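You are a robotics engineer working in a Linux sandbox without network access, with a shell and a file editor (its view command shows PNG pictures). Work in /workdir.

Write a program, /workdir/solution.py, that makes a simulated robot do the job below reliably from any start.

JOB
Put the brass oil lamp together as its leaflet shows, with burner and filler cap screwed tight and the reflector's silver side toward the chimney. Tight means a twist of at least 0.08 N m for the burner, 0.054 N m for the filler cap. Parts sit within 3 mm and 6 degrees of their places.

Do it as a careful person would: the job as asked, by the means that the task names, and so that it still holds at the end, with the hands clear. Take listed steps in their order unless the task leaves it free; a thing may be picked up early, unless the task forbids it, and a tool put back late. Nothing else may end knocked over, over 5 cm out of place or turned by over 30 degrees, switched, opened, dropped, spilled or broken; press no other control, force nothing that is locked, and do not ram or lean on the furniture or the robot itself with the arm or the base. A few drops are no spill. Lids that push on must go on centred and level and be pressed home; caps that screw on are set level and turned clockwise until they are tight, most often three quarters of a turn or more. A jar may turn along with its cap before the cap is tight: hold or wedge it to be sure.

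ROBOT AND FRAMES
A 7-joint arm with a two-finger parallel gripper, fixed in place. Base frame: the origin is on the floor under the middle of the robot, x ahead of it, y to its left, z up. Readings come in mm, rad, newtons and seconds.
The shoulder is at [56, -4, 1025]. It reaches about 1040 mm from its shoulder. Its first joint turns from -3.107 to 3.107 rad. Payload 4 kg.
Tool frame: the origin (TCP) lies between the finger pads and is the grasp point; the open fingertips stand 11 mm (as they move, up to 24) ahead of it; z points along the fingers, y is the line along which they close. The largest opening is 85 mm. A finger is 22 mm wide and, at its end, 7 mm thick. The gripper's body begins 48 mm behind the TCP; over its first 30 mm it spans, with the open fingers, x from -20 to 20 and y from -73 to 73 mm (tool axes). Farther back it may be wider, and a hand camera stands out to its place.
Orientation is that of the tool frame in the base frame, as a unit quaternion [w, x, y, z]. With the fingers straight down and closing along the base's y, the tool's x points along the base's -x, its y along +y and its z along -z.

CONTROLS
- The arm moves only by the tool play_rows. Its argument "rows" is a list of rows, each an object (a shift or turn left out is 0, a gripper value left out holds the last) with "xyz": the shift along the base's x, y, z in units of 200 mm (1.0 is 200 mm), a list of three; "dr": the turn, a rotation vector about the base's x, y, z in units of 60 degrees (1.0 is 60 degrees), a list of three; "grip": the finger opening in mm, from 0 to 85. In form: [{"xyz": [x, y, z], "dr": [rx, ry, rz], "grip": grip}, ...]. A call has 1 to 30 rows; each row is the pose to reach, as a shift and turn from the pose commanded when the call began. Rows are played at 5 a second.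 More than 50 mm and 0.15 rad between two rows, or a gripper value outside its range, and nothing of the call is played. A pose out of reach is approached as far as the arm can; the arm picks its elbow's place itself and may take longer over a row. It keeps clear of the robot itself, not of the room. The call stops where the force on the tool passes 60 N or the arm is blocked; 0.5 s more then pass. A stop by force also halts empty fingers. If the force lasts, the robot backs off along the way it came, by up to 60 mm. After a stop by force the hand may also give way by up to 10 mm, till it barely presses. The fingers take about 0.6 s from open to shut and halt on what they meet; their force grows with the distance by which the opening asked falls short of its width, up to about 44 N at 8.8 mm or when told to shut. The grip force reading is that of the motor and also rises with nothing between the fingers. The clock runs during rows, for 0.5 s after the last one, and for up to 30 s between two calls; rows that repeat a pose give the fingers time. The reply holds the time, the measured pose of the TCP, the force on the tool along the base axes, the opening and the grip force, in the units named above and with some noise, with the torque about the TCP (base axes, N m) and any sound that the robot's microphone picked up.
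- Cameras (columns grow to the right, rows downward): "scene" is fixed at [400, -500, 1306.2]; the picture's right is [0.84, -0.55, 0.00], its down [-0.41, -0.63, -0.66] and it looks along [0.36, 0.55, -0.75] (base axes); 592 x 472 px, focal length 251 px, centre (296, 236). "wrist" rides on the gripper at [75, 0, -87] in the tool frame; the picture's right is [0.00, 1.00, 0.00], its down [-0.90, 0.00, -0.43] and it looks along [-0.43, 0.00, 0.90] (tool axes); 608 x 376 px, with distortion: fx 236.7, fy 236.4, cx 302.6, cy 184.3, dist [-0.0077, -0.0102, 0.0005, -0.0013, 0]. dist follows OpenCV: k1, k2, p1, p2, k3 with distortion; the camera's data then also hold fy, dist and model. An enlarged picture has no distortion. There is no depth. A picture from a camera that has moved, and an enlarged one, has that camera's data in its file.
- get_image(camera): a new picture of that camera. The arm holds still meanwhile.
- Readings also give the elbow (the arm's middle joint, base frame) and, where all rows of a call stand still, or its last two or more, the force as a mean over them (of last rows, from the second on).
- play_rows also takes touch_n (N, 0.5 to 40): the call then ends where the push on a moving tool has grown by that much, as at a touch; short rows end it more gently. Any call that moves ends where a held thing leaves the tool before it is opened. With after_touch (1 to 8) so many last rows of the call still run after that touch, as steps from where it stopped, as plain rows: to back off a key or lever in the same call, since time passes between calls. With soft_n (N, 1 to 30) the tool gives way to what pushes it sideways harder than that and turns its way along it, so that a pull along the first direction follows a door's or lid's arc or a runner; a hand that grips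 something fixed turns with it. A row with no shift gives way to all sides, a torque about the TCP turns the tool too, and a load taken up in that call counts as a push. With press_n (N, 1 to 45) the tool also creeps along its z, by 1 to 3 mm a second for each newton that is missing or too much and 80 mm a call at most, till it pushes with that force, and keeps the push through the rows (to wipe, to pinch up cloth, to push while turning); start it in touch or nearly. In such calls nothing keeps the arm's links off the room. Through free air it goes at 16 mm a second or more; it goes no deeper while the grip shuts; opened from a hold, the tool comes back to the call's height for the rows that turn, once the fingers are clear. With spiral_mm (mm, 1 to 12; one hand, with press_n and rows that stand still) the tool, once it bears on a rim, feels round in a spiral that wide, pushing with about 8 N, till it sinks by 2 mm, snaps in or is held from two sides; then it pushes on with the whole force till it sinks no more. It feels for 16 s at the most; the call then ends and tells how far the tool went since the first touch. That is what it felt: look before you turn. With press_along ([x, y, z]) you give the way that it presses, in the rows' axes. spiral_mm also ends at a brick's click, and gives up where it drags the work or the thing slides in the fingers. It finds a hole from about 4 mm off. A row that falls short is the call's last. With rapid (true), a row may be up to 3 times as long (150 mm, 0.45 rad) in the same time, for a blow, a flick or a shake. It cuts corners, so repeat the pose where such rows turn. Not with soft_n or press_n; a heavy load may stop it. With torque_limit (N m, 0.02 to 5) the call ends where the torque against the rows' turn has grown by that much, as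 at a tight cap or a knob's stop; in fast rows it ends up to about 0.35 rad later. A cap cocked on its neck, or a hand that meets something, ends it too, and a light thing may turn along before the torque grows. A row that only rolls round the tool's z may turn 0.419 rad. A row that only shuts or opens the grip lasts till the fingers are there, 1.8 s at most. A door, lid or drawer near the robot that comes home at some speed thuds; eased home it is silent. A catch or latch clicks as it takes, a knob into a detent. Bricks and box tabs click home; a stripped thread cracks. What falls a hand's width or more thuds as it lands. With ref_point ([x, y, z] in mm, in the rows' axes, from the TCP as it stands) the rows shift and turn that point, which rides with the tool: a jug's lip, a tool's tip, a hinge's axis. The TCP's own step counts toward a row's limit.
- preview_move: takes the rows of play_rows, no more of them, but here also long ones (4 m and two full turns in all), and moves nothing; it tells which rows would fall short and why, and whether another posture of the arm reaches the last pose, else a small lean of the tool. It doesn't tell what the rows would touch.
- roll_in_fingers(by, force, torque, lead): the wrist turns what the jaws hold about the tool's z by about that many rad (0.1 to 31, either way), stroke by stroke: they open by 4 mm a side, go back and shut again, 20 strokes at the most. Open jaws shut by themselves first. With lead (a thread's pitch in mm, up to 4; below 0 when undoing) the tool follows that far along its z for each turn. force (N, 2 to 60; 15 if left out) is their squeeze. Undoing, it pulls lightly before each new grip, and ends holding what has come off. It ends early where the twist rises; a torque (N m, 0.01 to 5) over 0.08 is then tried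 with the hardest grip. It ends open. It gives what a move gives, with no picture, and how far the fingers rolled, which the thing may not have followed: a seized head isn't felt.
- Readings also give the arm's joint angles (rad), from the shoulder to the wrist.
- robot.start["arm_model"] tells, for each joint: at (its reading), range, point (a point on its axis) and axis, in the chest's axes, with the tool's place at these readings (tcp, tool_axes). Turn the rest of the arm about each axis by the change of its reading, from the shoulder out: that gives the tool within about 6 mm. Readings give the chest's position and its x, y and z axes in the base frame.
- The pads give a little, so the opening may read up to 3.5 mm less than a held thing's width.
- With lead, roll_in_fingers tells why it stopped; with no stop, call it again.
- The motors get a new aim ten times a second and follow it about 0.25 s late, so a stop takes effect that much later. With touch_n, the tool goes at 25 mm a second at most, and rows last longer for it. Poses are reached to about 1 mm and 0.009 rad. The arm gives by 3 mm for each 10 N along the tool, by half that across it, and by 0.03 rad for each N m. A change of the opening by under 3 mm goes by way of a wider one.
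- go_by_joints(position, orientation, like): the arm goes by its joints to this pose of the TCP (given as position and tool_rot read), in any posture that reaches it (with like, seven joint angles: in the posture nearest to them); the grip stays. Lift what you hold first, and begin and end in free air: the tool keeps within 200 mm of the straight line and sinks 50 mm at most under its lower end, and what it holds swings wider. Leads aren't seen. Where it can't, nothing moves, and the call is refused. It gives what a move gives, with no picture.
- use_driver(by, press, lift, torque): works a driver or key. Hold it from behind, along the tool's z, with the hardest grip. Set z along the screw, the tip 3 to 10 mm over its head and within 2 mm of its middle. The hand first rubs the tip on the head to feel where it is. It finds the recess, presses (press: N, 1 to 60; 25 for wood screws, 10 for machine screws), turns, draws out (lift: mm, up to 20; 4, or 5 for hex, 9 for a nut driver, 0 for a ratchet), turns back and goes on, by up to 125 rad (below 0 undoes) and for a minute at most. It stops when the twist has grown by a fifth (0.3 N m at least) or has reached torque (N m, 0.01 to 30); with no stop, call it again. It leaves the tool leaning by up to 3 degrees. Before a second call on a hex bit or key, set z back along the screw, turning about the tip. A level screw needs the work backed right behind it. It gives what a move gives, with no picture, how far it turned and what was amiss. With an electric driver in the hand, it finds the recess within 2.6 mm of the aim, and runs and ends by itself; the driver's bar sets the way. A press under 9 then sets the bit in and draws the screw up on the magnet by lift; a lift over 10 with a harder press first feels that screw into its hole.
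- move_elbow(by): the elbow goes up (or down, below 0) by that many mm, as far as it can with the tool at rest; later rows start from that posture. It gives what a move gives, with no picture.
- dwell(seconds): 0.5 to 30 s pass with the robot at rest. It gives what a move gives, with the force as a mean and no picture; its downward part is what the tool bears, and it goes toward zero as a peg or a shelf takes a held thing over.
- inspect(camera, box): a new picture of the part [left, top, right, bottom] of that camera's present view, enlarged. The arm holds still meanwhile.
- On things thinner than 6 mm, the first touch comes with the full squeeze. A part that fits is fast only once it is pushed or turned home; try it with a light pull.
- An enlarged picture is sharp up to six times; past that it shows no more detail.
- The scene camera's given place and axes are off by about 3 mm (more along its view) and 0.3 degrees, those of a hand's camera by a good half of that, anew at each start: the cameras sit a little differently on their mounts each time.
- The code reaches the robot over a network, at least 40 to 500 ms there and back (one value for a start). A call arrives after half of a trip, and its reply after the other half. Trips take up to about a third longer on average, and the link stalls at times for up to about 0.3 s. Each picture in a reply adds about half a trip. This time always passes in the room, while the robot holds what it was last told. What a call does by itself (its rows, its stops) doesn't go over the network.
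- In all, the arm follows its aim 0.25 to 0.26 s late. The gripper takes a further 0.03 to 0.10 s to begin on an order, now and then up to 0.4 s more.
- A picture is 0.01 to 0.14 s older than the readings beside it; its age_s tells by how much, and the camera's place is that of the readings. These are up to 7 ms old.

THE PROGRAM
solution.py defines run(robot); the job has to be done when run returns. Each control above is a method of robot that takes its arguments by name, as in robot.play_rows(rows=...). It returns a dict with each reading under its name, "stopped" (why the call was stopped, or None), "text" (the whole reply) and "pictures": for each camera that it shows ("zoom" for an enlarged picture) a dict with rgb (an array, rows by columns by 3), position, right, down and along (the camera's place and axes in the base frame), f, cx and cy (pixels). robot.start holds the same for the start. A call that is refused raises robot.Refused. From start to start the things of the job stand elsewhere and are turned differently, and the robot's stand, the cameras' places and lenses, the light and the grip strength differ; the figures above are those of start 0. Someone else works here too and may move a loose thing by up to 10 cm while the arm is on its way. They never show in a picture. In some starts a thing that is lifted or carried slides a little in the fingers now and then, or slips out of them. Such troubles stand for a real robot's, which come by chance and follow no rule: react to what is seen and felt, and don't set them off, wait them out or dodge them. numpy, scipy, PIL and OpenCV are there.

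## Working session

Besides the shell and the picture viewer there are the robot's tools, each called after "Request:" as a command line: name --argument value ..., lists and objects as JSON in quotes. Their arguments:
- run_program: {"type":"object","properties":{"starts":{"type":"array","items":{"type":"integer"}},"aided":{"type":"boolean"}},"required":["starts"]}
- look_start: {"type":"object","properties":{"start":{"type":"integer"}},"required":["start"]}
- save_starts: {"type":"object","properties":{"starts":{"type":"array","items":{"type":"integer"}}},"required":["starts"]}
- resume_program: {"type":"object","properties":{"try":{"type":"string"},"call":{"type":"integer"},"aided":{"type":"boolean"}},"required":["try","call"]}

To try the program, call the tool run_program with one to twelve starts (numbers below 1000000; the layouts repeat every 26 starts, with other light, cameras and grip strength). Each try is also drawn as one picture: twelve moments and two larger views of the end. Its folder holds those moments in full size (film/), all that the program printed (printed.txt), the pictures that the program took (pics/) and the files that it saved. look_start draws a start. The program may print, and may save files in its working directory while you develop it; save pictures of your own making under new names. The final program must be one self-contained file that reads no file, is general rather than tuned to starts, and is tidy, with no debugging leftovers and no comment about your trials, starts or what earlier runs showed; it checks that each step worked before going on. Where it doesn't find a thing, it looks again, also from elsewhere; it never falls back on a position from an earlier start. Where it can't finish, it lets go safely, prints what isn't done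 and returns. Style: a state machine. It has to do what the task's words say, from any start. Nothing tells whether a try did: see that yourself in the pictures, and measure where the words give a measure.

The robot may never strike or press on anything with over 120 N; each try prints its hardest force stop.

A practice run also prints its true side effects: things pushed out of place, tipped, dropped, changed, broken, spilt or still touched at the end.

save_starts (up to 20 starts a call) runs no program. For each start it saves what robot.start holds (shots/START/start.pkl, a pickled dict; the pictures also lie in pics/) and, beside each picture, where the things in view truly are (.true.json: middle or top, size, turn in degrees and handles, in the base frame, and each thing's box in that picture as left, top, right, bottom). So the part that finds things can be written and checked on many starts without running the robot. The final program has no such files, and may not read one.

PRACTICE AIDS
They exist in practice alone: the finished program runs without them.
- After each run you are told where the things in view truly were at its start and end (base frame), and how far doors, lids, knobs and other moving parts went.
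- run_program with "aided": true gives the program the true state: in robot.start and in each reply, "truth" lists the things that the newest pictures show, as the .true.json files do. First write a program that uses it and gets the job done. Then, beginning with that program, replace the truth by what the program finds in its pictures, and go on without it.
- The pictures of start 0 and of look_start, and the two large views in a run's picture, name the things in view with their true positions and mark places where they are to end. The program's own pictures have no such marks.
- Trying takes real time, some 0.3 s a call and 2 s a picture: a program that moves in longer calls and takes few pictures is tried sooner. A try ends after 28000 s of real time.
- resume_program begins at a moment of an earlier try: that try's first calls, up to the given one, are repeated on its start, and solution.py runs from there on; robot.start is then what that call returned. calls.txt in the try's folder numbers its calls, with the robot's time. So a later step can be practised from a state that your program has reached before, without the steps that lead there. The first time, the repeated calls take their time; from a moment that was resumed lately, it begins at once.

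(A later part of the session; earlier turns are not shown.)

Request:
run_program --starts '[5,9,13,2]' --aided true

```text
start 5: the program ran to its end; ended at 715 s after 351 calls; force stops 0; side effects: none; picture: runs/019_start5/film.png
truly, at the start (base frame, mm): lamp base middle [535.0, 57.0, 777.0], turned 126.0 degrees; round wick middle [521.0, 211.0, 767.0], turned -83.0 degrees; flame dome middle [534.0, -190.0, 757.0], turned -2.0 degrees; round reflector middle [571.0, 217.0, 803.0], turned -83.0 degrees; glass chimney middle [648.0, -125.0, 822.0], turned 131.0 degrees; filler cap middle [528.0, -65.0, 747.0], turned -64.0 degrees; burner middle [441.0, -136.0, 762.0], turned 93.0 degrees; lamp parts block middle [516.0, 210.0, 751.0], turned -83.0 degrees; oil lamp leaflet middle [845.0, -11.0, 873.0], turned -101.0 degrees
truly, at the end (base frame, mm): lamp base middle [536.0, 57.0, 777.0], turned 126.0 degrees; round wick middle [536.0, 57.0, 832.0], turned 103.0 degrees; flame dome middle [537.0, 57.0, 844.0], turned 19.0 degrees; round reflector middle [503.0, 33.0, 855.0], turned 126.0 degrees; glass chimney middle [537.0, 57.0, 910.0], turned 152.0 degrees; filler cap middle [569.0, 31.0, 803.0], turned 121.0 degrees; burner middle [536.0, 57.0, 820.0], turned 67.0 degrees; lamp parts block middle [514.0, 210.0, 751.0], turned -82.0 degrees; oil lamp leaflet middle [845.0, -11.0, 873.0], turned -101.0 degrees
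truly, parts that move: brown mailer left inner wall turns from 90 (shut) to 0 (open) degrees: -0 at the start, -0 to -0 on the way, -0 at the end; brown mailer left wall top turns from 90 (shut) to 0 (open) degrees: -0 at the start, -0 to -0 on the way, -0 at the end; brown mailer left back ear turns from 90 (shut) to 0 (open) degrees: 0 at the start, 0 to 0 on the way, 0 at the end; brown mailer left outer wall turns from 90 (shut) to 0 (open) degrees: -0 at the start, -0 to -0 on the way, -0 at the end; brown mailer left lid wing turns from 90 (shut) to 0 (open) degrees: 0 at the start, 0 to 0 on the way, 0 at the end; brown mailer left front ear turns from 90 (shut) to 0 (open) degrees: -0 at the start, -0 to -0 on the way, -0 at the end; brown mailer back wall turns from 90 (shut) to 0 (open) degrees: -0 at the start, -0 to -0 on the way, -0 at the end; brown mailer front wall turns from 90 (shut) to 0 (open) degrees: 0 at the start, 0 to 0 on the way, 0 at the end
SLID reflector [-6.5  0.3 10.3] tilt 1.0
RECOVER reflector the reflector did not go in
RECOVER reflector the reflector did not go in
The lamp is assembled.
real 1004 s, cpu 44 calls 351

start 9: the program ran to its end; ended at 381 s after 193 calls; force stops 0; side effects: none; picture: runs/019_start9/film.png
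truly, at the start (base frame, mm): lamp base middle [745.0, -89.0, 777.0], turned -112.0 degrees; round wick middle [664.0, 174.0, 767.0], turned -88.0 degrees; flame dome middle [700.0, 62.0, 757.0], turned -121.0 degrees; round reflector middle [714.0, 176.0, 803.0], turned -88.0 degrees; glass chimney middle [572.0, -108.0, 822.0], turned -2.0 degrees; filler cap middle [593.0, -336.0, 747.0], turned -30.0 degrees; burner middle [565.0, 55.0, 762.0], turned 120.0 degrees; painted rose tin middle [740.0, -345.0, 751.0], turned 0.0 degrees; brown mailer left inner wall middle [630.0, -444.0, 741.0], turned to -0.0 degrees (shut 90.0, open 0.0)
truly, at the end (base frame, mm): lamp base middle [572.0, -335.0, 777.0], turned 163.0 degrees; round wick middle [664.0, 174.0, 767.0], turned -88.0 degrees; flame dome middle [700.0, 62.0, 757.0], turned -121.0 degrees; round reflector middle [714.0, 176.0, 803.0], turned -88.0 degrees; glass chimney middle [572.0, -108.0, 822.0], turned -2.0 degrees; filler cap middle [614.0, -335.0, 806.0], turned -17.0 degrees; burner middle [565.0, 55.0, 762.0], turned 120.0 degrees; brown mailer left front ear middle [561.0, -505.0, 741.0], turned to -0.0 degrees (shut 90.0, open 0.0); brown mailer left inner wall middle [630.0, -444.0, 741.0], turned to -0.0 degrees (shut 90.0, open 0.0); brown mailer left wall top middle [630.0, -470.0, 741.0], turned to -0.0 degrees (shut 90.0, open 0.0); brown mailer left outer wall middle [630.0, -498.0, 741.0], turned to -0.0 degrees (shut 90.0, open 0.0); brown mailer front wall middle [560.0, -600.0, 741.0], turned to 0.0 degrees (shut 90.0, open 0.0)
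truly, parts that move: brown mailer left inner wall turns from 90 (shut) to 0 (open) degrees: -0 at the start, -0 to -0 on the way, -0 at the end; brown mailer left wall top turns from 90 (shut) to 0 (open) degrees: -0 at the start, -0 to -0 on the way, -0 at the end; brown mailer left front ear turns from 90 (shut) to 0 (open) degrees: -0 at the start, -0 to -0 on the way, -0 at the end; brown mailer left outer wall turns from 90 (shut) to 0 (open) degrees: -0 at the start, -0 to -0 on the way, -0 at the end; brown mailer left back ear turns from 90 (shut) to 0 (open) degrees: 0 at the start, 0 to 0 on the way, 0 at the end; brown mailer left lid wing turns from 90 (shut) to 0 (open) degrees: 0 at the start, 0 to 0 on the way, 0 at the end; brown mailer front wall turns from 90 (shut) to 0 (open) degrees: 0 at the start, 0 to 0 on the way, 0 at the end
RECOVER cap the cap did not go in
RECOVER cap the cap can't be made out in the fingers
RECOVER cap the cap can't be made out in the fingers
RECOVER cap the way was not free (stopped in row 2: the force on the tool changed by as much a)
RECOVER cap the way was not free (stopped in row 2: the force on the tool changed by as much a)
RECOVER cap the way was not free (stopped in row 3: the force on the tool changed by as much a)
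RECOVER cap the way was not free (stopped in row 3: the force on the tool changed by as much a)
RECOVER cap the way was not free (stopped in row 1: the force on the tool changed by as much a)
RECOVER cap the cap slipped out of the fingers
RECOVER cap the cap was not found
RECOVER cap the cap was not found
Not done: cap, burner, wick, dome, reflector, chimney (the cap was not found).
real 563 s, cpu 85 calls 193

start 13: the program ran to its end; ended at 464 s after 187 calls; force stops 0; side effects: none; picture: runs/019_start13/film.png
truly, at the start (base frame, mm): lamp base middle [582.0, -42.0, 777.0], turned -12.0 degrees; round wick middle [655.0, 107.0, 767.0], turned -76.0 degrees; flame dome middle [699.0, -63.0, 757.0], turned -159.0 degrees; round reflector middle [704.0, 120.0, 803.0], turned -76.0 degrees; glass chimney middle [735.0, -157.0, 822.0], turned 128.0 degrees; filler cap middle [568.0, -162.0, 747.0], turned -89.0 degrees; burner middle [560.0, 165.0, 760.0], turned 32.0 degrees; lamp parts block middle [650.0, 106.0, 751.0], turned -76.0 degrees
truly, at the end (base frame, mm): lamp base middle [582.0, -42.0, 777.0], turned -12.0 degrees; round wick middle [655.0, 107.0, 767.0], turned -76.0 degrees; flame dome middle [699.0, -63.0, 757.0], turned -159.0 degrees; round reflector middle [704.0, 120.0, 803.0], turned -76.0 degrees; glass chimney middle [735.0, -157.0, 822.0], turned 128.0 degrees; filler cap middle [540.0, -45.0, 803.0], turned 108.0 degrees; burner middle [560.0, 165.0, 760.0], turned 32.0 degrees; painted rose tin middle [690.0, -395.0, 751.0], turned 0.0 degrees
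truly, parts that move: brown mailer left inner wall turns from 90 (shut) to 0 (open) degrees: -0 at the start, -0 to -0 on the way, -0 at the end; brown mailer left wall top turns from 90 (shut) to 0 (open) degrees: -0 at the start, -0 to -0 on the way, -0 at the end; brown mailer left outer wall turns from 90 (shut) to 0 (open) degrees: -0 at the start, -0 to -0 on the way, -0 at the end; brown mailer left front ear turns from 90 (shut) to 0 (open) degrees: -0 at the start, -0 to -0 on the way, -0 at the end; brown mailer left back ear turns from 90 (shut) to 0 (open) degrees: 0 at the start, 0 to 0 on the way, 0 at the end; brown mailer left lid wing turns from 90 (shut) to 0 (open) degrees: 0 at the start, 0 to 0 on the way, 0 at the end
RECOVER burner there is no clear way
RECOVER burner there is no clear way
RECOVER burner the burner was not found
RECOVER burner the way was not free (out of reach)
Not done: burner, wick, dome, reflector, chimney (the way was not free (out of reach)).
real 598 s, cpu 140 calls 187

start 2: the program ran to its end; ended at 84 s after 40 calls; force stops 0; side effects: none; picture: runs/019_start2/film.png
truly, at the start (base frame, mm): lamp base middle [674.0, -223.0, 777.0], turned -130.0 degrees; round wick middle [652.0, 57.0, 767.0], turned -93.0 degrees; flame dome middle [633.0, -93.0, 757.0], turned -78.0 degrees; round reflector middle [703.0, 54.0, 803.0], turned -93.0 degrees; glass chimney middle [524.0, -257.0, 822.0], turned 111.0 degrees; filler cap middle [492.0, -45.0, 747.0], turned 110.0 degrees; burner middle [542.0, -65.0, 762.0], turned 146.0 degrees; lamp parts block middle [647.0, 57.0, 751.0], turned -93.0 degrees
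truly, at the end (base frame, mm): lamp base middle [674.0, -223.0, 777.0], turned -130.0 degrees; round wick middle [652.0, 57.0, 767.0], turned -93.0 degrees; flame dome middle [633.0, -93.0, 757.0], turned -78.0 degrees; round reflector middle [703.0, 54.0, 803.0], turned -93.0 degrees; glass chimney middle [524.0, -257.0, 822.0], turned 111.0 degrees; filler cap middle [492.0, -45.0, 747.0], turned 110.0 degrees; burner middle [542.0, -65.0, 762.0], turned 146.0 degrees; painted rose tin middle [690.0, -395.0, 751.0], turned 0.0 degrees; oil lamp leaflet middle [903.0, -63.0, 873.0], turned -81.0 degrees; lamp parts block middle [647.0, 57.0, 751.0], turned -93.0 degrees; brown mailer left inner wall middle [580.0, -494.0, 741.0], turned to -0.0 degrees (shut 90.0, open 0.0); brown mailer left wall top middle [580.0, -520.0, 741.0], turned to -0.0 degrees (shut 90.0, open 0.0)
truly, parts that move: brown mailer left inner wall turns from 90 (shut) to 0 (open) degrees: -0 at the start, -0 to -0 on the way, -0 at the end; brown mailer left wall top turns from 90 (shut) to 0 (open) degrees: -0 at the start, -0 to -0 on the way, -0 at the end; brown mailer left outer wall turns from 90 (shut) to 0 (open) degrees: -0 at the start, -0 to -0 on the way, -0 at the end; brown mailer left front ear turns from 90 (shut) to 0 (open) degrees: -0 at the start, -0 to -0 on the way, -0 at the end; brown mailer left back ear turns from 90 (shut) to 0 (open) degrees: 0 at the start, 0 to 0 on the way, 0 at the end; brown mailer left lid wing turns from 90 (shut) to 0 (open) degrees: 0 at the start, 0 to 0 on the way, 0 at the end
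RECOVER cap the way was not free (out of reach)
RECOVER cap the way was not free (out of reach)
The hand could not be lifted clear: the way was not free (out of reach).
Not done: cap, burner, wick, dome, reflector, chimney (the way was not free (out of reach)).
real 130 s, cpu 28 calls 40
```

```bash
cd /workdir && ls && wc -l src/* && cat build.sh && cat src/p1_geom.py
```

```text
__pycache__
build.sh
dev
m.png
m2.png
mont.py
pics
runs
shots
show.sh
solution.py
src
start0
  151 src/p1_geom.py
  138 src/p2_plan.py
  167 src/p3_arm.py
  271 src/p4_sight.py
  178 src/p5_find.py
  151 src/p6_eyes.py
  171 src/p7_grasp.py
  312 src/p8_job.py
 1539 total
#!/bin/bash
cd /workdir
if [ "$1" = final ]; then cat src/p[1-9]*.py > solution.py; else cat src/p[1-9]*.py dev/log.py dev/log2.py > solution.py; fi
python -m py_compile solution.py && wc -l solution.py
"""Assembles the oil lamp: filler cap, burner, wick, flame dome, reflector, chimney.

Lengths are in mm, angles in rad, poses are 4 x 4 matrices in the base frame.
A part's own frame has its origin in the middle of its foot and z along its axis.
"""
import copy
import enum
import itertools
from collections import namedtuple

import cv2
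import numpy as np
from scipy import ndimage
from scipy.spatial.transform import Rotation

# ----------------------------------------------------------------------------- geometry

DEG = np.pi / 180
UP = np.array([0.0, 0.0, 1.0])


class Setback(Exception):
    """A step did not go as it should; the state machine decides what follows."""


def rot(x=0.0, y=0.0, z=0.0):
    return Rotation.from_rotvec([x, y, z]).as_matrix()


def turn_of(matrix):
    return Rotation.from_matrix(matrix).as_rotvec()


def pose(place=(0, 0, 0), turn=None):
    out = np.eye(4)
    out[:3, 3] = place
    if turn is not None:
        out[:3, :3] = turn
    return out


def inv(frame):
    return pose(-frame[:3, :3].T @ frame[:3, 3], frame[:3, :3].T)


def apply(frame, points):
    return np.asarray(points, float) @ frame[:3, :3].T + frame[:3, 3]


def shifted(frame, shift):
    return pose(frame[:3, 3] + shift, frame[:3, :3])


def wrap(angle):
    return (angle + np.pi) % (2 * np.pi) - np.pi


def yaw_of(frame):
    return np.arctan2(-frame[0, 1], frame[1, 1])


def tilt_of(frame):
    return np.arccos(np.clip(frame[2, 2], -1, 1))


def toward(angle):
    return np.array([np.cos(angle), np.sin(angle), 0.0])


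def hand_pose(place, heading, lean=0.0):
    """Tool pose with the camera on the side `heading` and the fingers leaning that way."""
    return pose(place, rot(z=heading) @ rot(y=-lean) @ np.diag([1.0, -1.0, -1.0]))


def heading_of(tool):
    return np.arctan2(tool[0, 1], -tool[1, 1])


def lean_of(tool):
    return np.arctan2(tool[:3, 2] @ toward(heading_of(tool)), -tool[2, 2])


def tips_ahead(opening):
    """How far the fingertips stand ahead of the TCP."""
    return float(np.interp(opening, [0, 12, 25, 40, 55, 70, 85], [24.1, 24.3, 23.8, 22.4, 19.9, 16.1, 11]))


# ----------------------------------------------------------------------------- the parts

FILLER = np.array([-40.0, -12.0, 0.0])
SOCKET = np.array([0.0, 47.0, 0.0])
DISC_MIDDLE = np.array([0.0, -4.5, 75.0])

# Where a part's foot is while it stands in the parts block.
IN_BLOCK = {"burner": (0, -60.3, 13), "wick": (0, 5, 4), "reflector": (0, 60.4, 5)}

# Where each part's foot ends, in the frame of the lamp's base.
SEAT = {
    "cap": FILLER + [0, 0, 55.5],
    "burner": np.array([0.0, 0.0, 57.0]),
    "wick": np.array([0.0, 0.0, 68.0]),
    "dome": np.array([0.0, 0.0, 87.0]),
    "reflector": SOCKET + [0, 0, 57.0],
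    "chimney": np.array([0.0, 0.0, 87.0]),
}
ORDER = list(SEAT)
THREADED = ("cap", "burner")
ROUND = ("cap", "burner", "wick", "dome", "chimney")

# How far above its seat a part first meets the lamp, and how far when it is home or on its thread.
RIM = {"cap": 10, "burner": 8.5, "wick": 34, "dome": 28, "reflector": 17, "chimney": 34}
HOME = {"cap": 3.9, "burner": 4.6, "wick": 1.6, "dome": 1.6, "reflector": 1.6, "chimney": 1.6}

# A part's width in the fingers, the openings to take it and to let it go, the fingertips' height above its foot.
Grip = namedtuple("Grip", "width wide loose tips")
GRIP = {
    "base": Grip(32.2, 44, 42, 59.5),
    "cap": Grip(24.3, 42, 32, 4),
    "burner": Grip(54, 72, 64, 27),
    "wick": Grip(10.5, 28, 22, 35.5),
    "dome": Grip(36.6, 54, 48, 15.5),
    "reflector": Grip(6, 28, 26, 81),
    "chimney": Grip(36.5, 56, 52, 128),
}


def grip_point(name, higher=0.0):
    """The point of a part that lies between the fingertips."""
    return np.array([0.0, DISC_MIDDLE[1] * (name == "reflector"), GRIP[name].tips + higher])


def drum(radius, bottom, top, at=(0, 0, 0)):
    return pose(np.add(at, [0, 0, (bottom + top) / 2])), np.array([radius, (top - bottom) / 2])


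def brick(width, depth, bottom, top, at=(0, 0, 0)):
    return pose(np.add(at, [0, 0, (bottom + top) / 2])), np.array([width, depth, top - bottom]) / 2


# Solids for keeping clear: a pose and the half sizes of a cylinder (two) or a box (three).
SOLIDS = {
    "base": [drum(60, 0, 50), drum(42, 50, 55), drum(15.7, 50, 66), drum(7.5, 50, 64, FILLER),
             brick(21, 11.4, 50, 74, SOCKET)],
    "cap": [drum(12.4, 0, 15)],
    "burner": [drum(16, 0, 12), drum(20, 12, 24), drum(27, 24, 45)],
    "wick": [drum(5.5, 0, 47)],
    "dome": [drum(18.3, 0, 34)],
    "chimney": [drum(24, 0, 20), drum(29, 20, 70), drum(24, 70, 90), drum(18.3, 90, 165)],
    "reflector": [(pose(DISC_MIDDLE, rot(x=np.pi / 2)), np.array([42.0, 3.0])), brick(16, 3, 0, 75)],
    "block": [brick(80, 180, 0, 22)],
}
```

```bash
cd /workdir && cat src/p8_job.py
```

```text
# ----------------------------------------------------------------------------- the job

State = enum.Enum("State", "SURVEY GAUGE NEXT DRAW_IN LOCATE PICK CARRY INSERT SCREW REGRIP "
                           "RELEASE VERIFY PUT_BACK RECOVER FINISH DONE")

STEPS_PER_PART = 60
MOST_STROKES = 7
FULL_RUN = 9.0  # rad; a thread that has turned this far has run down
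TIGHT = 0.2  # N m, well above what either thread asks for


class Job:
    """The state machine. Each state is a method that returns the next state."""

    def __init__(self, robot):
        self.robot = robot
        self.world = World()
        self.arm = Arm(robot, self.world)
        self.eyes = Eyes(robot, self.arm, self.world)
        self.plan = Planner(self.arm, self.world)
        self.gauged = False
        self.overview = []
        self.begin(ORDER[0])

    def begin(self, part):
        self.part, self.steps, self.surveys = part, 0, 0
        self.grasp = self.spin = self.origin = self.trouble = None
        self.misses = self.doubts = self.strokes = self.turned = 0
        self.tight = False

    def run(self):
        state = State.SURVEY
        while state is not State.DONE:
            self.steps += 1
            if self.steps > STEPS_PER_PART:
                state = State.FINISH
            try:
                state = getattr(self, state.name.lower())()
            except (Setback, self.robot.Refused) as trouble:
                self.trouble = str(trouble)
                state = State.RECOVER

    # Finding things

    def survey(self):
        """Looks over the whole table, from a little elsewhere each time."""
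        if self.surveys == 4:
            return State.FINISH
        aside = 45 * toward(2.1 * self.surveys) * bool(self.surveys)
        self.surveys += 1
        self.arm.set_opening(85.0)
        lanes = [-350, -180, -10, 160][::1 if self.arm.place[1] < -95 else -1]
        self.overview = []
        for x, y in [(630, y) for y in lanes] + [(470, y) for y in lanes[::-1]]:
            eye = np.array([x, y, self.world.table + 480]) + aside
            tool = hand_pose((0, 0, 0), 0.0, 15 * DEG)
            self.arm.travel(self.arm.within_reach(shifted(tool, eye - apply(tool, CAMERA_IN_TOOL))))
            self.overview.append(self.eyes.snap_around(eye + [40, 0, 0], 200, 290))
        self.eyes.take_stock(self.overview)
        for name in ("base", self.part):
            if name not in self.world.poses:
                raise Setback(f"the {name} was not found")
        return State.NEXT if self.gauged else State.GAUGE

    def gauge(self):
        """Looks at the base from several sides, to measure it, the camera and the table."""
        pictures = []
        for roll, lean, height in ((0, 25, 160), (90, 10, 110), (0, 10, 60), (-90, 10, 110)):
            self.arm.travel(self.plan.vantage("base", roll * DEG, lean * DEG, height))
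            pictures.append(self.eyes.snap_at("base"))
            if not self.eyes.check("base", pictures[-1:]):
                raise Setback("the base is not where it was")
        self.eyes.calibrate(pictures + self.overview)
        if min(self.eyes.rate("base", self.world.poses["base"], [picture]) for picture in pictures) < LIKELY["base"]:
            raise Setback("the views of the base don't agree")
        self.gauged = True
        return State.NEXT

    def look_around(self, name, then):
        """Searches near the place where a thing was, and failing that the whole table."""
        place = self.world.poses[name][:3, 3]
        if self.eyes.find(name, [self.eyes.snap_around(place, 190, 190)], around=place) and (
                np.linalg.norm(self.world.poses[name][:3, 3] - place) > 6):
            return then
        self.trouble = f"the {name} is not where it was"
        return State.PUT_BACK if self.arm.held else State.SURVEY

    def next(self):
        missing = [part for part in ORDER if part not in self.world.on_lamp]
        if not missing:
            return State.FINISH
        if missing[0] != self.part:
            self.begin(missing[0])
        if self.part not in self.world.poses:
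            return State.SURVEY
        return State.LOCATE if self.plan.can_fit(self.part, self.world.poses["base"]) else State.DRAW_IN

    # Taking hold

    def tool_for(self, name):
        return grasp_pose(name, self.world.poses[name], self.grasp, self.world.table)

    def hover_over(self, name):
        self.grasp = self.plan.grasp(name)
        if self.grasp is None:
            raise Setback(f"there is no way to grasp the {name}")
        self.arm.set_opening(GRIP[name].wide)
        above = backed_off(self.tool_for(name), name, self.world.poses[name])
        self.arm.travel(self.arm.within_reach(shifted(above, 40 * UP)))

    def straddle(self, name):
        """Lowers the open fingers round a part."""
        tool = self.tool_for(name)
        above = backed_off(tool, name, self.world.poses[name])
        if np.linalg.norm((above - self.arm.tool)[:3, 3]) > 2:
            self.arm.feel_to(above)
        self.arm.feel_to(tool)
        self.arm.settle(tool, within=0.6)

    def withdraw(self, name):
        """Takes the load off the fingers, opens them and draws them clear of a part."""
        if self.arm.reply["contact_force"][2] > 3:
            self.arm.shift(0.4 * self.arm.reply["contact_force"][2] * UP)
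        self.arm.let_go(GRIP[name].loose)
        self.arm.go_straight(backed_off(self.arm.tool, name, self.world.poses[name]), step=10)

    def draw_in(self):
        """Slides the lamp nearer, by its burner or else its neck."""
        handle = "burner" if "burner" in self.world.on_lamp else "base"
        self.hover_over(handle)
        if not self.eyes.check("base", [self.eyes.snap_at("base")]):
            return self.look_around("base", State.NEXT)
        pull = self.plan.pull(ORDER[ORDER.index(self.part):])
        if pull is None:
            raise Setback("the lamp is out of reach and can't be drawn nearer")
        self.straddle(handle)
        self.arm.grasp(handle)
        before = self.arm.place
        self.arm.shift(pull, step=3, touch_n=20)
        self.world.put("base", shifted(self.world.poses["base"], (self.arm.place - before) * [1, 1, 0]))
        self.withdraw(handle)
        self.arm.travel(self.plan.vantage("base", 0.0, 10 * DEG, 110))
        return State.NEXT if self.eyes.find("base", [self.eyes.snap_at("base", pad=1.5)], self.arm.place) else State.SURVEY

    def locate(self):
        name, before = self.part, self.world.poses[self.part]
        self.hover_over(name)
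        if not self.eyes.check(name, [self.eyes.snap_at(name, pad=1.6)]):
            return self.look_around(name, State.LOCATE)
        return State.PICK if np.linalg.norm((self.world.poses[name] - before)[:3, 3]) < 6 else State.LOCATE

    def pick(self):
        name, before = self.part, self.world.poses[self.part]
        self.straddle(name)
        there = self.eyes.check(name, [self.eyes.snap_at(name, pad=1.4)], reach=4.0)
        shift = np.linalg.norm(apply(self.world.poses[name], grip_point(name)) - apply(before, grip_point(name)))
        self.doubts = 0 if there else self.doubts + 1
        if shift > 3 or self.doubts % 3:
            self.arm.go_straight(backed_off(self.arm.tool, name, before), step=10)
            self.trouble = f"the {name} moved as the hand came down"
            return State.LOCATE
        self.origin, self.misses = self.world.poses[name], 0
        self.arm.grasp(name)
        self.arm.held, self.arm.in_hand = name, clamped(name, inv(self.arm.tool) @ self.origin)
        self.arm.shift(28 * UP, step=7)
        return State.CARRY

    # Fitting

    def carry(self):
        """Brings the part over its seat and measures both it and the lamp from there."""
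        name = self.part
        self.spin = self.plan.best_spin(name, self.arm.in_hand)
        if self.spin is None:
            self.trouble = f"the seat of the {name} can't be reached"
            return State.PUT_BACK
        self.arm.travel(self.plan.lookout(name, self.plan.seated(name, self.arm.in_hand, self.spin)), margin=30.0)
        picture, before = self.eyes.snap_at("base", name, pad=1.15), self.world.poses["base"]
        slid = self.eyes.sight_held(picture)
        if not self.eyes.check("base", [picture]):
            return self.look_around("base", State.CARRY)
        shift = np.linalg.norm((self.world.poses["base"] - before)[:3, 3])
        return State.INSERT if max(slid, shift) < 5 else State.CARRY

    def insert(self):
        """Lowers the part until it touches; where it sits on a rim, circles it lightly until it drops in."""
        name, arm = self.part, self.arm
        goal = self.plan.seated(name, arm.in_hand, self.spin)
        arm.feel_to(above_rim(goal, name))
        arm.settle(above_rim(goal, name), arm.in_hand[:3, 3], within=0.4, tries=6)
        arm.shift((goal[2, 3] - 3 - arm.place[2]) * UP, step=2.0, touch_n=3)
        for radius in (0.7, 1.2, 1.8):
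            if HOME[name] < arm.place[2] - goal[2, 3] < RIM[name] + 3:
                circle = [radius * toward(angle) for angle in np.arange(0, 540, 36) * DEG]
                arm.play([(shift, (0, 0, 0)) for shift in circle + [(0, 0, 0)] * 2], press_n=3, press_along=[0, 0, -1])
        if arm.place[2] - goal[2, 3] > HOME[name]:
            raise Setback(f"the {name} did not go in")
        if name not in THREADED:
            return State.RELEASE
        self.strokes, self.turned, self.tight = 0, 0.0, False
        off_axis = np.hypot(*apply(arm.in_hand, grip_point(name))[:2])
        return State.SCREW if abs(lean_of(goal)) < 2 * DEG and off_axis < 1.5 else State.REGRIP

    def screw(self):
        """One clockwise stroke; where the twist rises, small steps until it reads as tight."""
        arm, start = self.arm, self.arm.roll
        arm.held = None
        stop = arm.shift((0, 0, 0), -(start + STROKE_END) * UP, turn_step=0.14, rest=0, press_n=8, torque_limit=TIGHT)
        self.strokes += 1
        self.turned += start - arm.roll
        if stop and self.turned < 3 and self.strokes < 3:
            self.trouble = f"the {self.part} binds at the start of its thread"
            self.turned = 0.0
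            arm.shift((0, 0, 0), (min(start + 0.3, STROKE_END + 0.3) - arm.roll) * UP, turn_step=0.14, press_n=3)
            return State.SCREW
        for _ in range(12 if stop else 0):
            arm.shift((0, 0, 0), -0.02 * UP, press_n=8)
            if arm.reply["ft_torque"][2] > TIGHT:
                self.tight = True
                return State.RELEASE
        return State.REGRIP if self.strokes < MOST_STROKES else State.RELEASE

    def regrip(self):
        name = self.part
        self.withdraw(name)
        self.world.put(name, shifted(self.world.seat(name), 2 * UP))
        self.grasp = self.plan.stroke_grasp(name)
        self.arm.travel(backed_off(self.tool_for(name), name, self.world.poses[name]), margin=4.0)
        if not self.eyes.check("base", [self.eyes.snap_at("base")]):
            raise Setback("the lamp is not where it was")
        self.world.put(name, shifted(self.world.seat(name), 2 * UP))
        self.straddle(name)
        self.arm.grasp(name)
        return State.SCREW

    def release(self):
        self.withdraw(self.part)
        return State.VERIFY

    def verify(self):
        """Looks from two sides whether the part sits in its place."""
        name, pictures = self.part, []
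        self.world.put(name, self.world.seat(name))
        self.arm.set_opening(85.0)
        for roll in np.array([-65, 65]) * DEG * np.copysign(1, -self.arm.roll):
            self.arm.travel(self.plan.vantage(name, roll, 0.0, 50))
            pictures.append(self.eyes.snap_at("base", name))
        error = self.eyes.off_seat(name, pictures)
        if error is None:
            self.trouble = f"the {name} can't be seen on the lamp"
            return State.SURVEY
        self.world.put(name, self.world.seat(name) @ error)
        centred, height = np.hypot(*error[:2, 3]) < 3 and tilt_of(error) < 5.5 * DEG, error[2, 3]
        if name in THREADED:
            home = self.tight and height < (HOME[name] if self.turned > FULL_RUN else 1.8)
        else:
            home = height < 2.0
        if centred and home:
            self.world.on_lamp[name] = pose(SEAT[name]) @ (np.eye(4) if name in THREADED else error)
            return State.NEXT
        self.trouble = f"the {name} does not sit right"
        if self.tight:
            return State.FINISH
        on_thread = name in THREADED and centred and height < HOME[name] + 1
        return State.REGRIP if on_thread and self.strokes < MOST_STROKES else State.LOCATE

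    # When something went wrong

    def set_down(self):
        self.arm.shift(-(self.world.poses[self.part][2, 3] - self.world.table + 3) * UP, step=3, touch_n=3)
        self.withdraw(self.part)

    def put_back(self):
        goal = self.origin @ inv(self.arm.in_hand)
        self.arm.travel(self.arm.within_reach(shifted(goal, 45 * UP)), margin=30.0)
        self.arm.feel_to(shifted(goal, 22 * UP))
        self.arm.settle(shifted(goal, 22 * UP), self.arm.in_hand[:3, 3])
        self.set_down()
        return State.SURVEY

    def recover(self):
        """Gets the hand clear, then tries again with the part in hand or looks where it is."""
        name, arm = self.part, self.arm
        self.misses += 1
        if not arm.held:
            arm.let_go(max(GRIP[name].loose, arm.opening))
        arm.go_straight(arm.within_reach(shifted(arm.tool, 25 * UP)), step=8)
        if arm.held:
            return State.CARRY if self.misses < 5 else State.PUT_BACK
        known = {"base", name} <= set(self.world.poses)
        if known and np.hypot(*(self.world.poses[name] - self.world.seat(name))[:2, 3]) < 30:
            return State.VERIFY
        return State.SURVEY

    def finish(self):
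        """Lets go of anything still held, lifts the hand clear and reports."""
        try:
            if self.arm.held:
                self.set_down()
            self.arm.let_go(max(self.arm.opening, self.arm.gap + 8) if self.arm.gap < 75 else 85.0)
            self.arm.travel(self.arm.within_reach(pose([*self.arm.place[:2], self.world.table + 360], self.arm.tool[:3, :3])))
        except (Setback, self.robot.Refused) as trouble:
            print(f"The hand could not be lifted clear: {trouble}.")
        missing = [part for part in ORDER if part not in self.world.on_lamp]
        print(f"Not done: {', '.join(missing)} ({self.trouble})." if missing else "The lamp is assembled.")
        return State.DONE


def run(robot):
    Job(robot).run()
```

```bash
cd /workdir && cat src/p3_arm.py
```

```text
# ----------------------------------------------------------------------------- the arm

CAMERA_IN_TOOL = np.array([75.0, 0.0, -87.0])


class Arm:
    """Moves the tool and keeps the newest readings."""

    def __init__(self, robot, world):
        self.robot, self.world = robot, world
        self.reach = Reach(robot.start)
        self.opening = 85.0
        self.held = None
        self.in_hand = None
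        self.note(robot.start)

    def note(self, reply):
        self.reply = reply
        w, x, y, z = reply["tool_rot"]
        self.tool = pose(reply["position"], Rotation.from_quat([x, y, z, w]).as_matrix())
        self.gap = reply["finger_gap"]
        if self.held:
            self.world.put(self.held, self.tool @ self.in_hand)
        return reply

    @property
    def place(self):
        return self.tool[:3, 3].copy()

    @property
    def roll(self):
        return self.coordinates(self.tool, near=self.reply["joint angles"][6])[3]

    def play(self, steps, **options):
        """Plays (shift, turn) steps; returns why the call was stopped, if it was."""
        rows = [{"xyz": (np.asarray(shift) / 200).tolist(), "dr": (np.asarray(turn) / (60 * DEG)).tolist(),
                 "grip": float(self.opening)} for shift, turn in steps]
        reply = self.note(self.robot.play_rows(rows=rows, **options))
        if self.held and (self.gap < GRIP[self.held].width - 4.5 or "left the" in (reply["stopped"] or "")):
            name, self.held = self.held, None
            raise Setback(f"the {name} slipped out of the fingers")
        if "out of reach" in reply["text"]:
            return "out of reach"
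        return reply["stopped"]

    def shift(self, shift, turn=(0, 0, 0), step=25.0, turn_step=0.1, rest=1, **options):
        """A straight move from the commanded pose."""
        shift, turn = np.array(shift, float), np.array(turn, float)
        count = int(max(1, np.ceil(np.linalg.norm(shift) / step), np.ceil(np.linalg.norm(turn) / turn_step)))
        for first in range(0, count, 28):
            rows = min(28, count - first)
            steps = [(shift * k / count, turn * k / count) for k in range(1, rows + 1)]
            stop = self.play(steps + steps[-1:] * (rest if first + rows == count else 0), **options)
            if stop:
                return stop
        return None

    def follow(self, tools):
        """Passes through closely spaced poses in free air."""
        for first in range(0, len(tools), 22):
            steps = [(tool[:3, 3] - self.place, turn_of(tool[:3, :3] @ self.tool[:3, :3].T))
                     for tool in tools[first:first + 22]]
            stop = self.play(steps + steps[-1:])
            if stop:
                raise Setback(f"the way was not free ({stop[:60]})")

    def go_straight(self, goal, **options):
        return self.shift(goal[:3, 3] - self.place, turn_of(goal[:3, :3] @ self.tool[:3, :3].T), **options)

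    def feel_to(self, goal):
        """A slow straight move that must not touch anything."""
        stop = self.go_straight(goal, step=4, touch_n=5)
        if stop:
            raise Setback(f"the way was not free ({stop[:60]})")

    def settle(self, goal, point=(0, 0, 0), within=0.45, tries=5):
        """Corrects small errors until a point of the tool is level with where the goal has it."""
        for _ in range(tries):
            error = apply(goal, point) - apply(self.tool, point)
            turn = turn_of(goal[:3, :3] @ self.tool[:3, :3].T)
            if np.hypot(*error[:2]) < within and abs(error[2]) < 1.2 and np.linalg.norm(turn) < 0.012:
                return
            if np.linalg.norm(self.reply["contact_force"]) > 8:
                raise Setback("the hand bears on something")
            self.shift(error - np.cross(turn, self.tool[:3, :3] @ point), turn)

    def set_opening(self, opening):
        self.opening = opening
        self.play([((0, 0, 0), (0, 0, 0))] * 2)

    def grasp(self, name):
        self.set_opening(0.0)
        if abs(self.gap - GRIP[name].width) > 4:
            raise Setback(f"the fingers shut to {self.gap:.0f} mm on the {name}")

    def let_go(self, opening):
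        self.held = None
        self.set_opening(max(opening, self.gap + 6) if self.opening == 0 else opening)

    # Free moves are straight in place, lean and roll, the heading counted from the arm's bearing.

    def coordinates(self, tool, near=0.0):
        roll = heading_of(tool) - self.reach.bearing(tool[:3, 3])
        return np.array([*tool[:3, 3], near + wrap(roll - near), lean_of(tool)])

    def tool_at(self, coordinates):
        return hand_pose(coordinates[:3], coordinates[3] + self.reach.bearing(coordinates), coordinates[4])

    def leg(self, start, end, step=30.0, eased=True):
        change = end - start
        count = int(np.ceil(max(np.linalg.norm(change[:3]) / step,
                                (abs(change[3]) + abs(change[4]) + np.linalg.norm(change[:2]) / 500) / 0.13, 1)))
        marks = np.arange(1, count + 1, dtype=float)
        if eased and count > 1:
            marks = np.r_[0.25, np.linspace(0.8, count - 0.8, count), count - 0.25, count]
        return [self.tool_at(start + change * mark / count) for mark in marks]

    def points(self):
        cloud = hand_points(self.gap if self.held else self.opening)
        return np.vstack([cloud, apply(self.in_hand, PART_POINTS[self.held])]) if self.held else cloud

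    def drawn_in(self, coordinates):
        """The same pose, moved toward the shoulder as far as is needed to reach it."""
        for pull in range(0, 200, 10):
            nearer = coordinates - np.r_[pull * toward(self.reach.bearing(coordinates)), 0, 0]
            if self.reach.allows(self.tool_at(nearer), 0.03 if pull else 0):
                return nearer
        return coordinates

    def within_reach(self, tool):
        return self.tool_at(self.drawn_in(self.coordinates(tool)))

    def routes(self, start, end, lowest):
        """Ways that rise, cross and sink, the low and short ones first."""
        across = np.cross(UP, end[:3] - start[:3])
        across = np.r_[across / max(np.linalg.norm(across), 1e-6), 0, 0]
        options = itertools.product((0, 15, 35, 60, 90, 125, 165, 210, 260), (0, -60, 60, -120, 120))
        for rise, aside in sorted(options, key=lambda option: option[0] + 0.4 * abs(option[1])):
            height = max(start[2], end[2], lowest) + rise
            first, last = (np.r_[c[:2], height, c[3:]] for c in (start, end))
            vias = [first, (first + last) / 2 + aside * across, last] if aside else [first, last]
            yield [start] + [self.drawn_in(via) for via in vias] + [end]

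    def travel(self, goal, margin=22.0):
        """Goes to a pose round or over the things on the table; an empty hand passes over them all."""
        start, end = self.coordinates(self.tool, near=self.roll), self.coordinates(goal)
        far = np.linalg.norm((end - start)[:2]) > 70
        lowest = self.world.table + 215 if far and not self.held else 0
        cloud, without = self.points(), (self.held,)

        def room(tools):
            return self.world.clearance(tools, cloud, without, table=True, clutter=True)

        at_start, at_end = room([self.tool]), room([goal])
        for wanted in (margin, margin / 3):
            for route in self.routes(start, end, lowest):
                needs = [min(wanted, at_start - 1.5)] + [wanted] * (len(route) - 3) + [min(wanted, at_end - 1.5)]
                legs = [(a, b, need) for a, b, need in zip(route, route[1:], needs) if np.abs(b - a) @ [1, 1, 1, 99, 99] > 1]
                if all(room(self.leg(a, b, 14, False)) >= need for a, b, need in legs) and all(
                        self.reach.allows(tool, -0.1) or abs(a[3]) > 2.6
                        for a, b, _ in legs for tool in self.leg(a, b, 40, False)):
                    for a, b, _ in legs:
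                        self.follow(self.leg(a, b, 24 if self.held else 36))
                    return
        raise Setback("there is no clear way")
```

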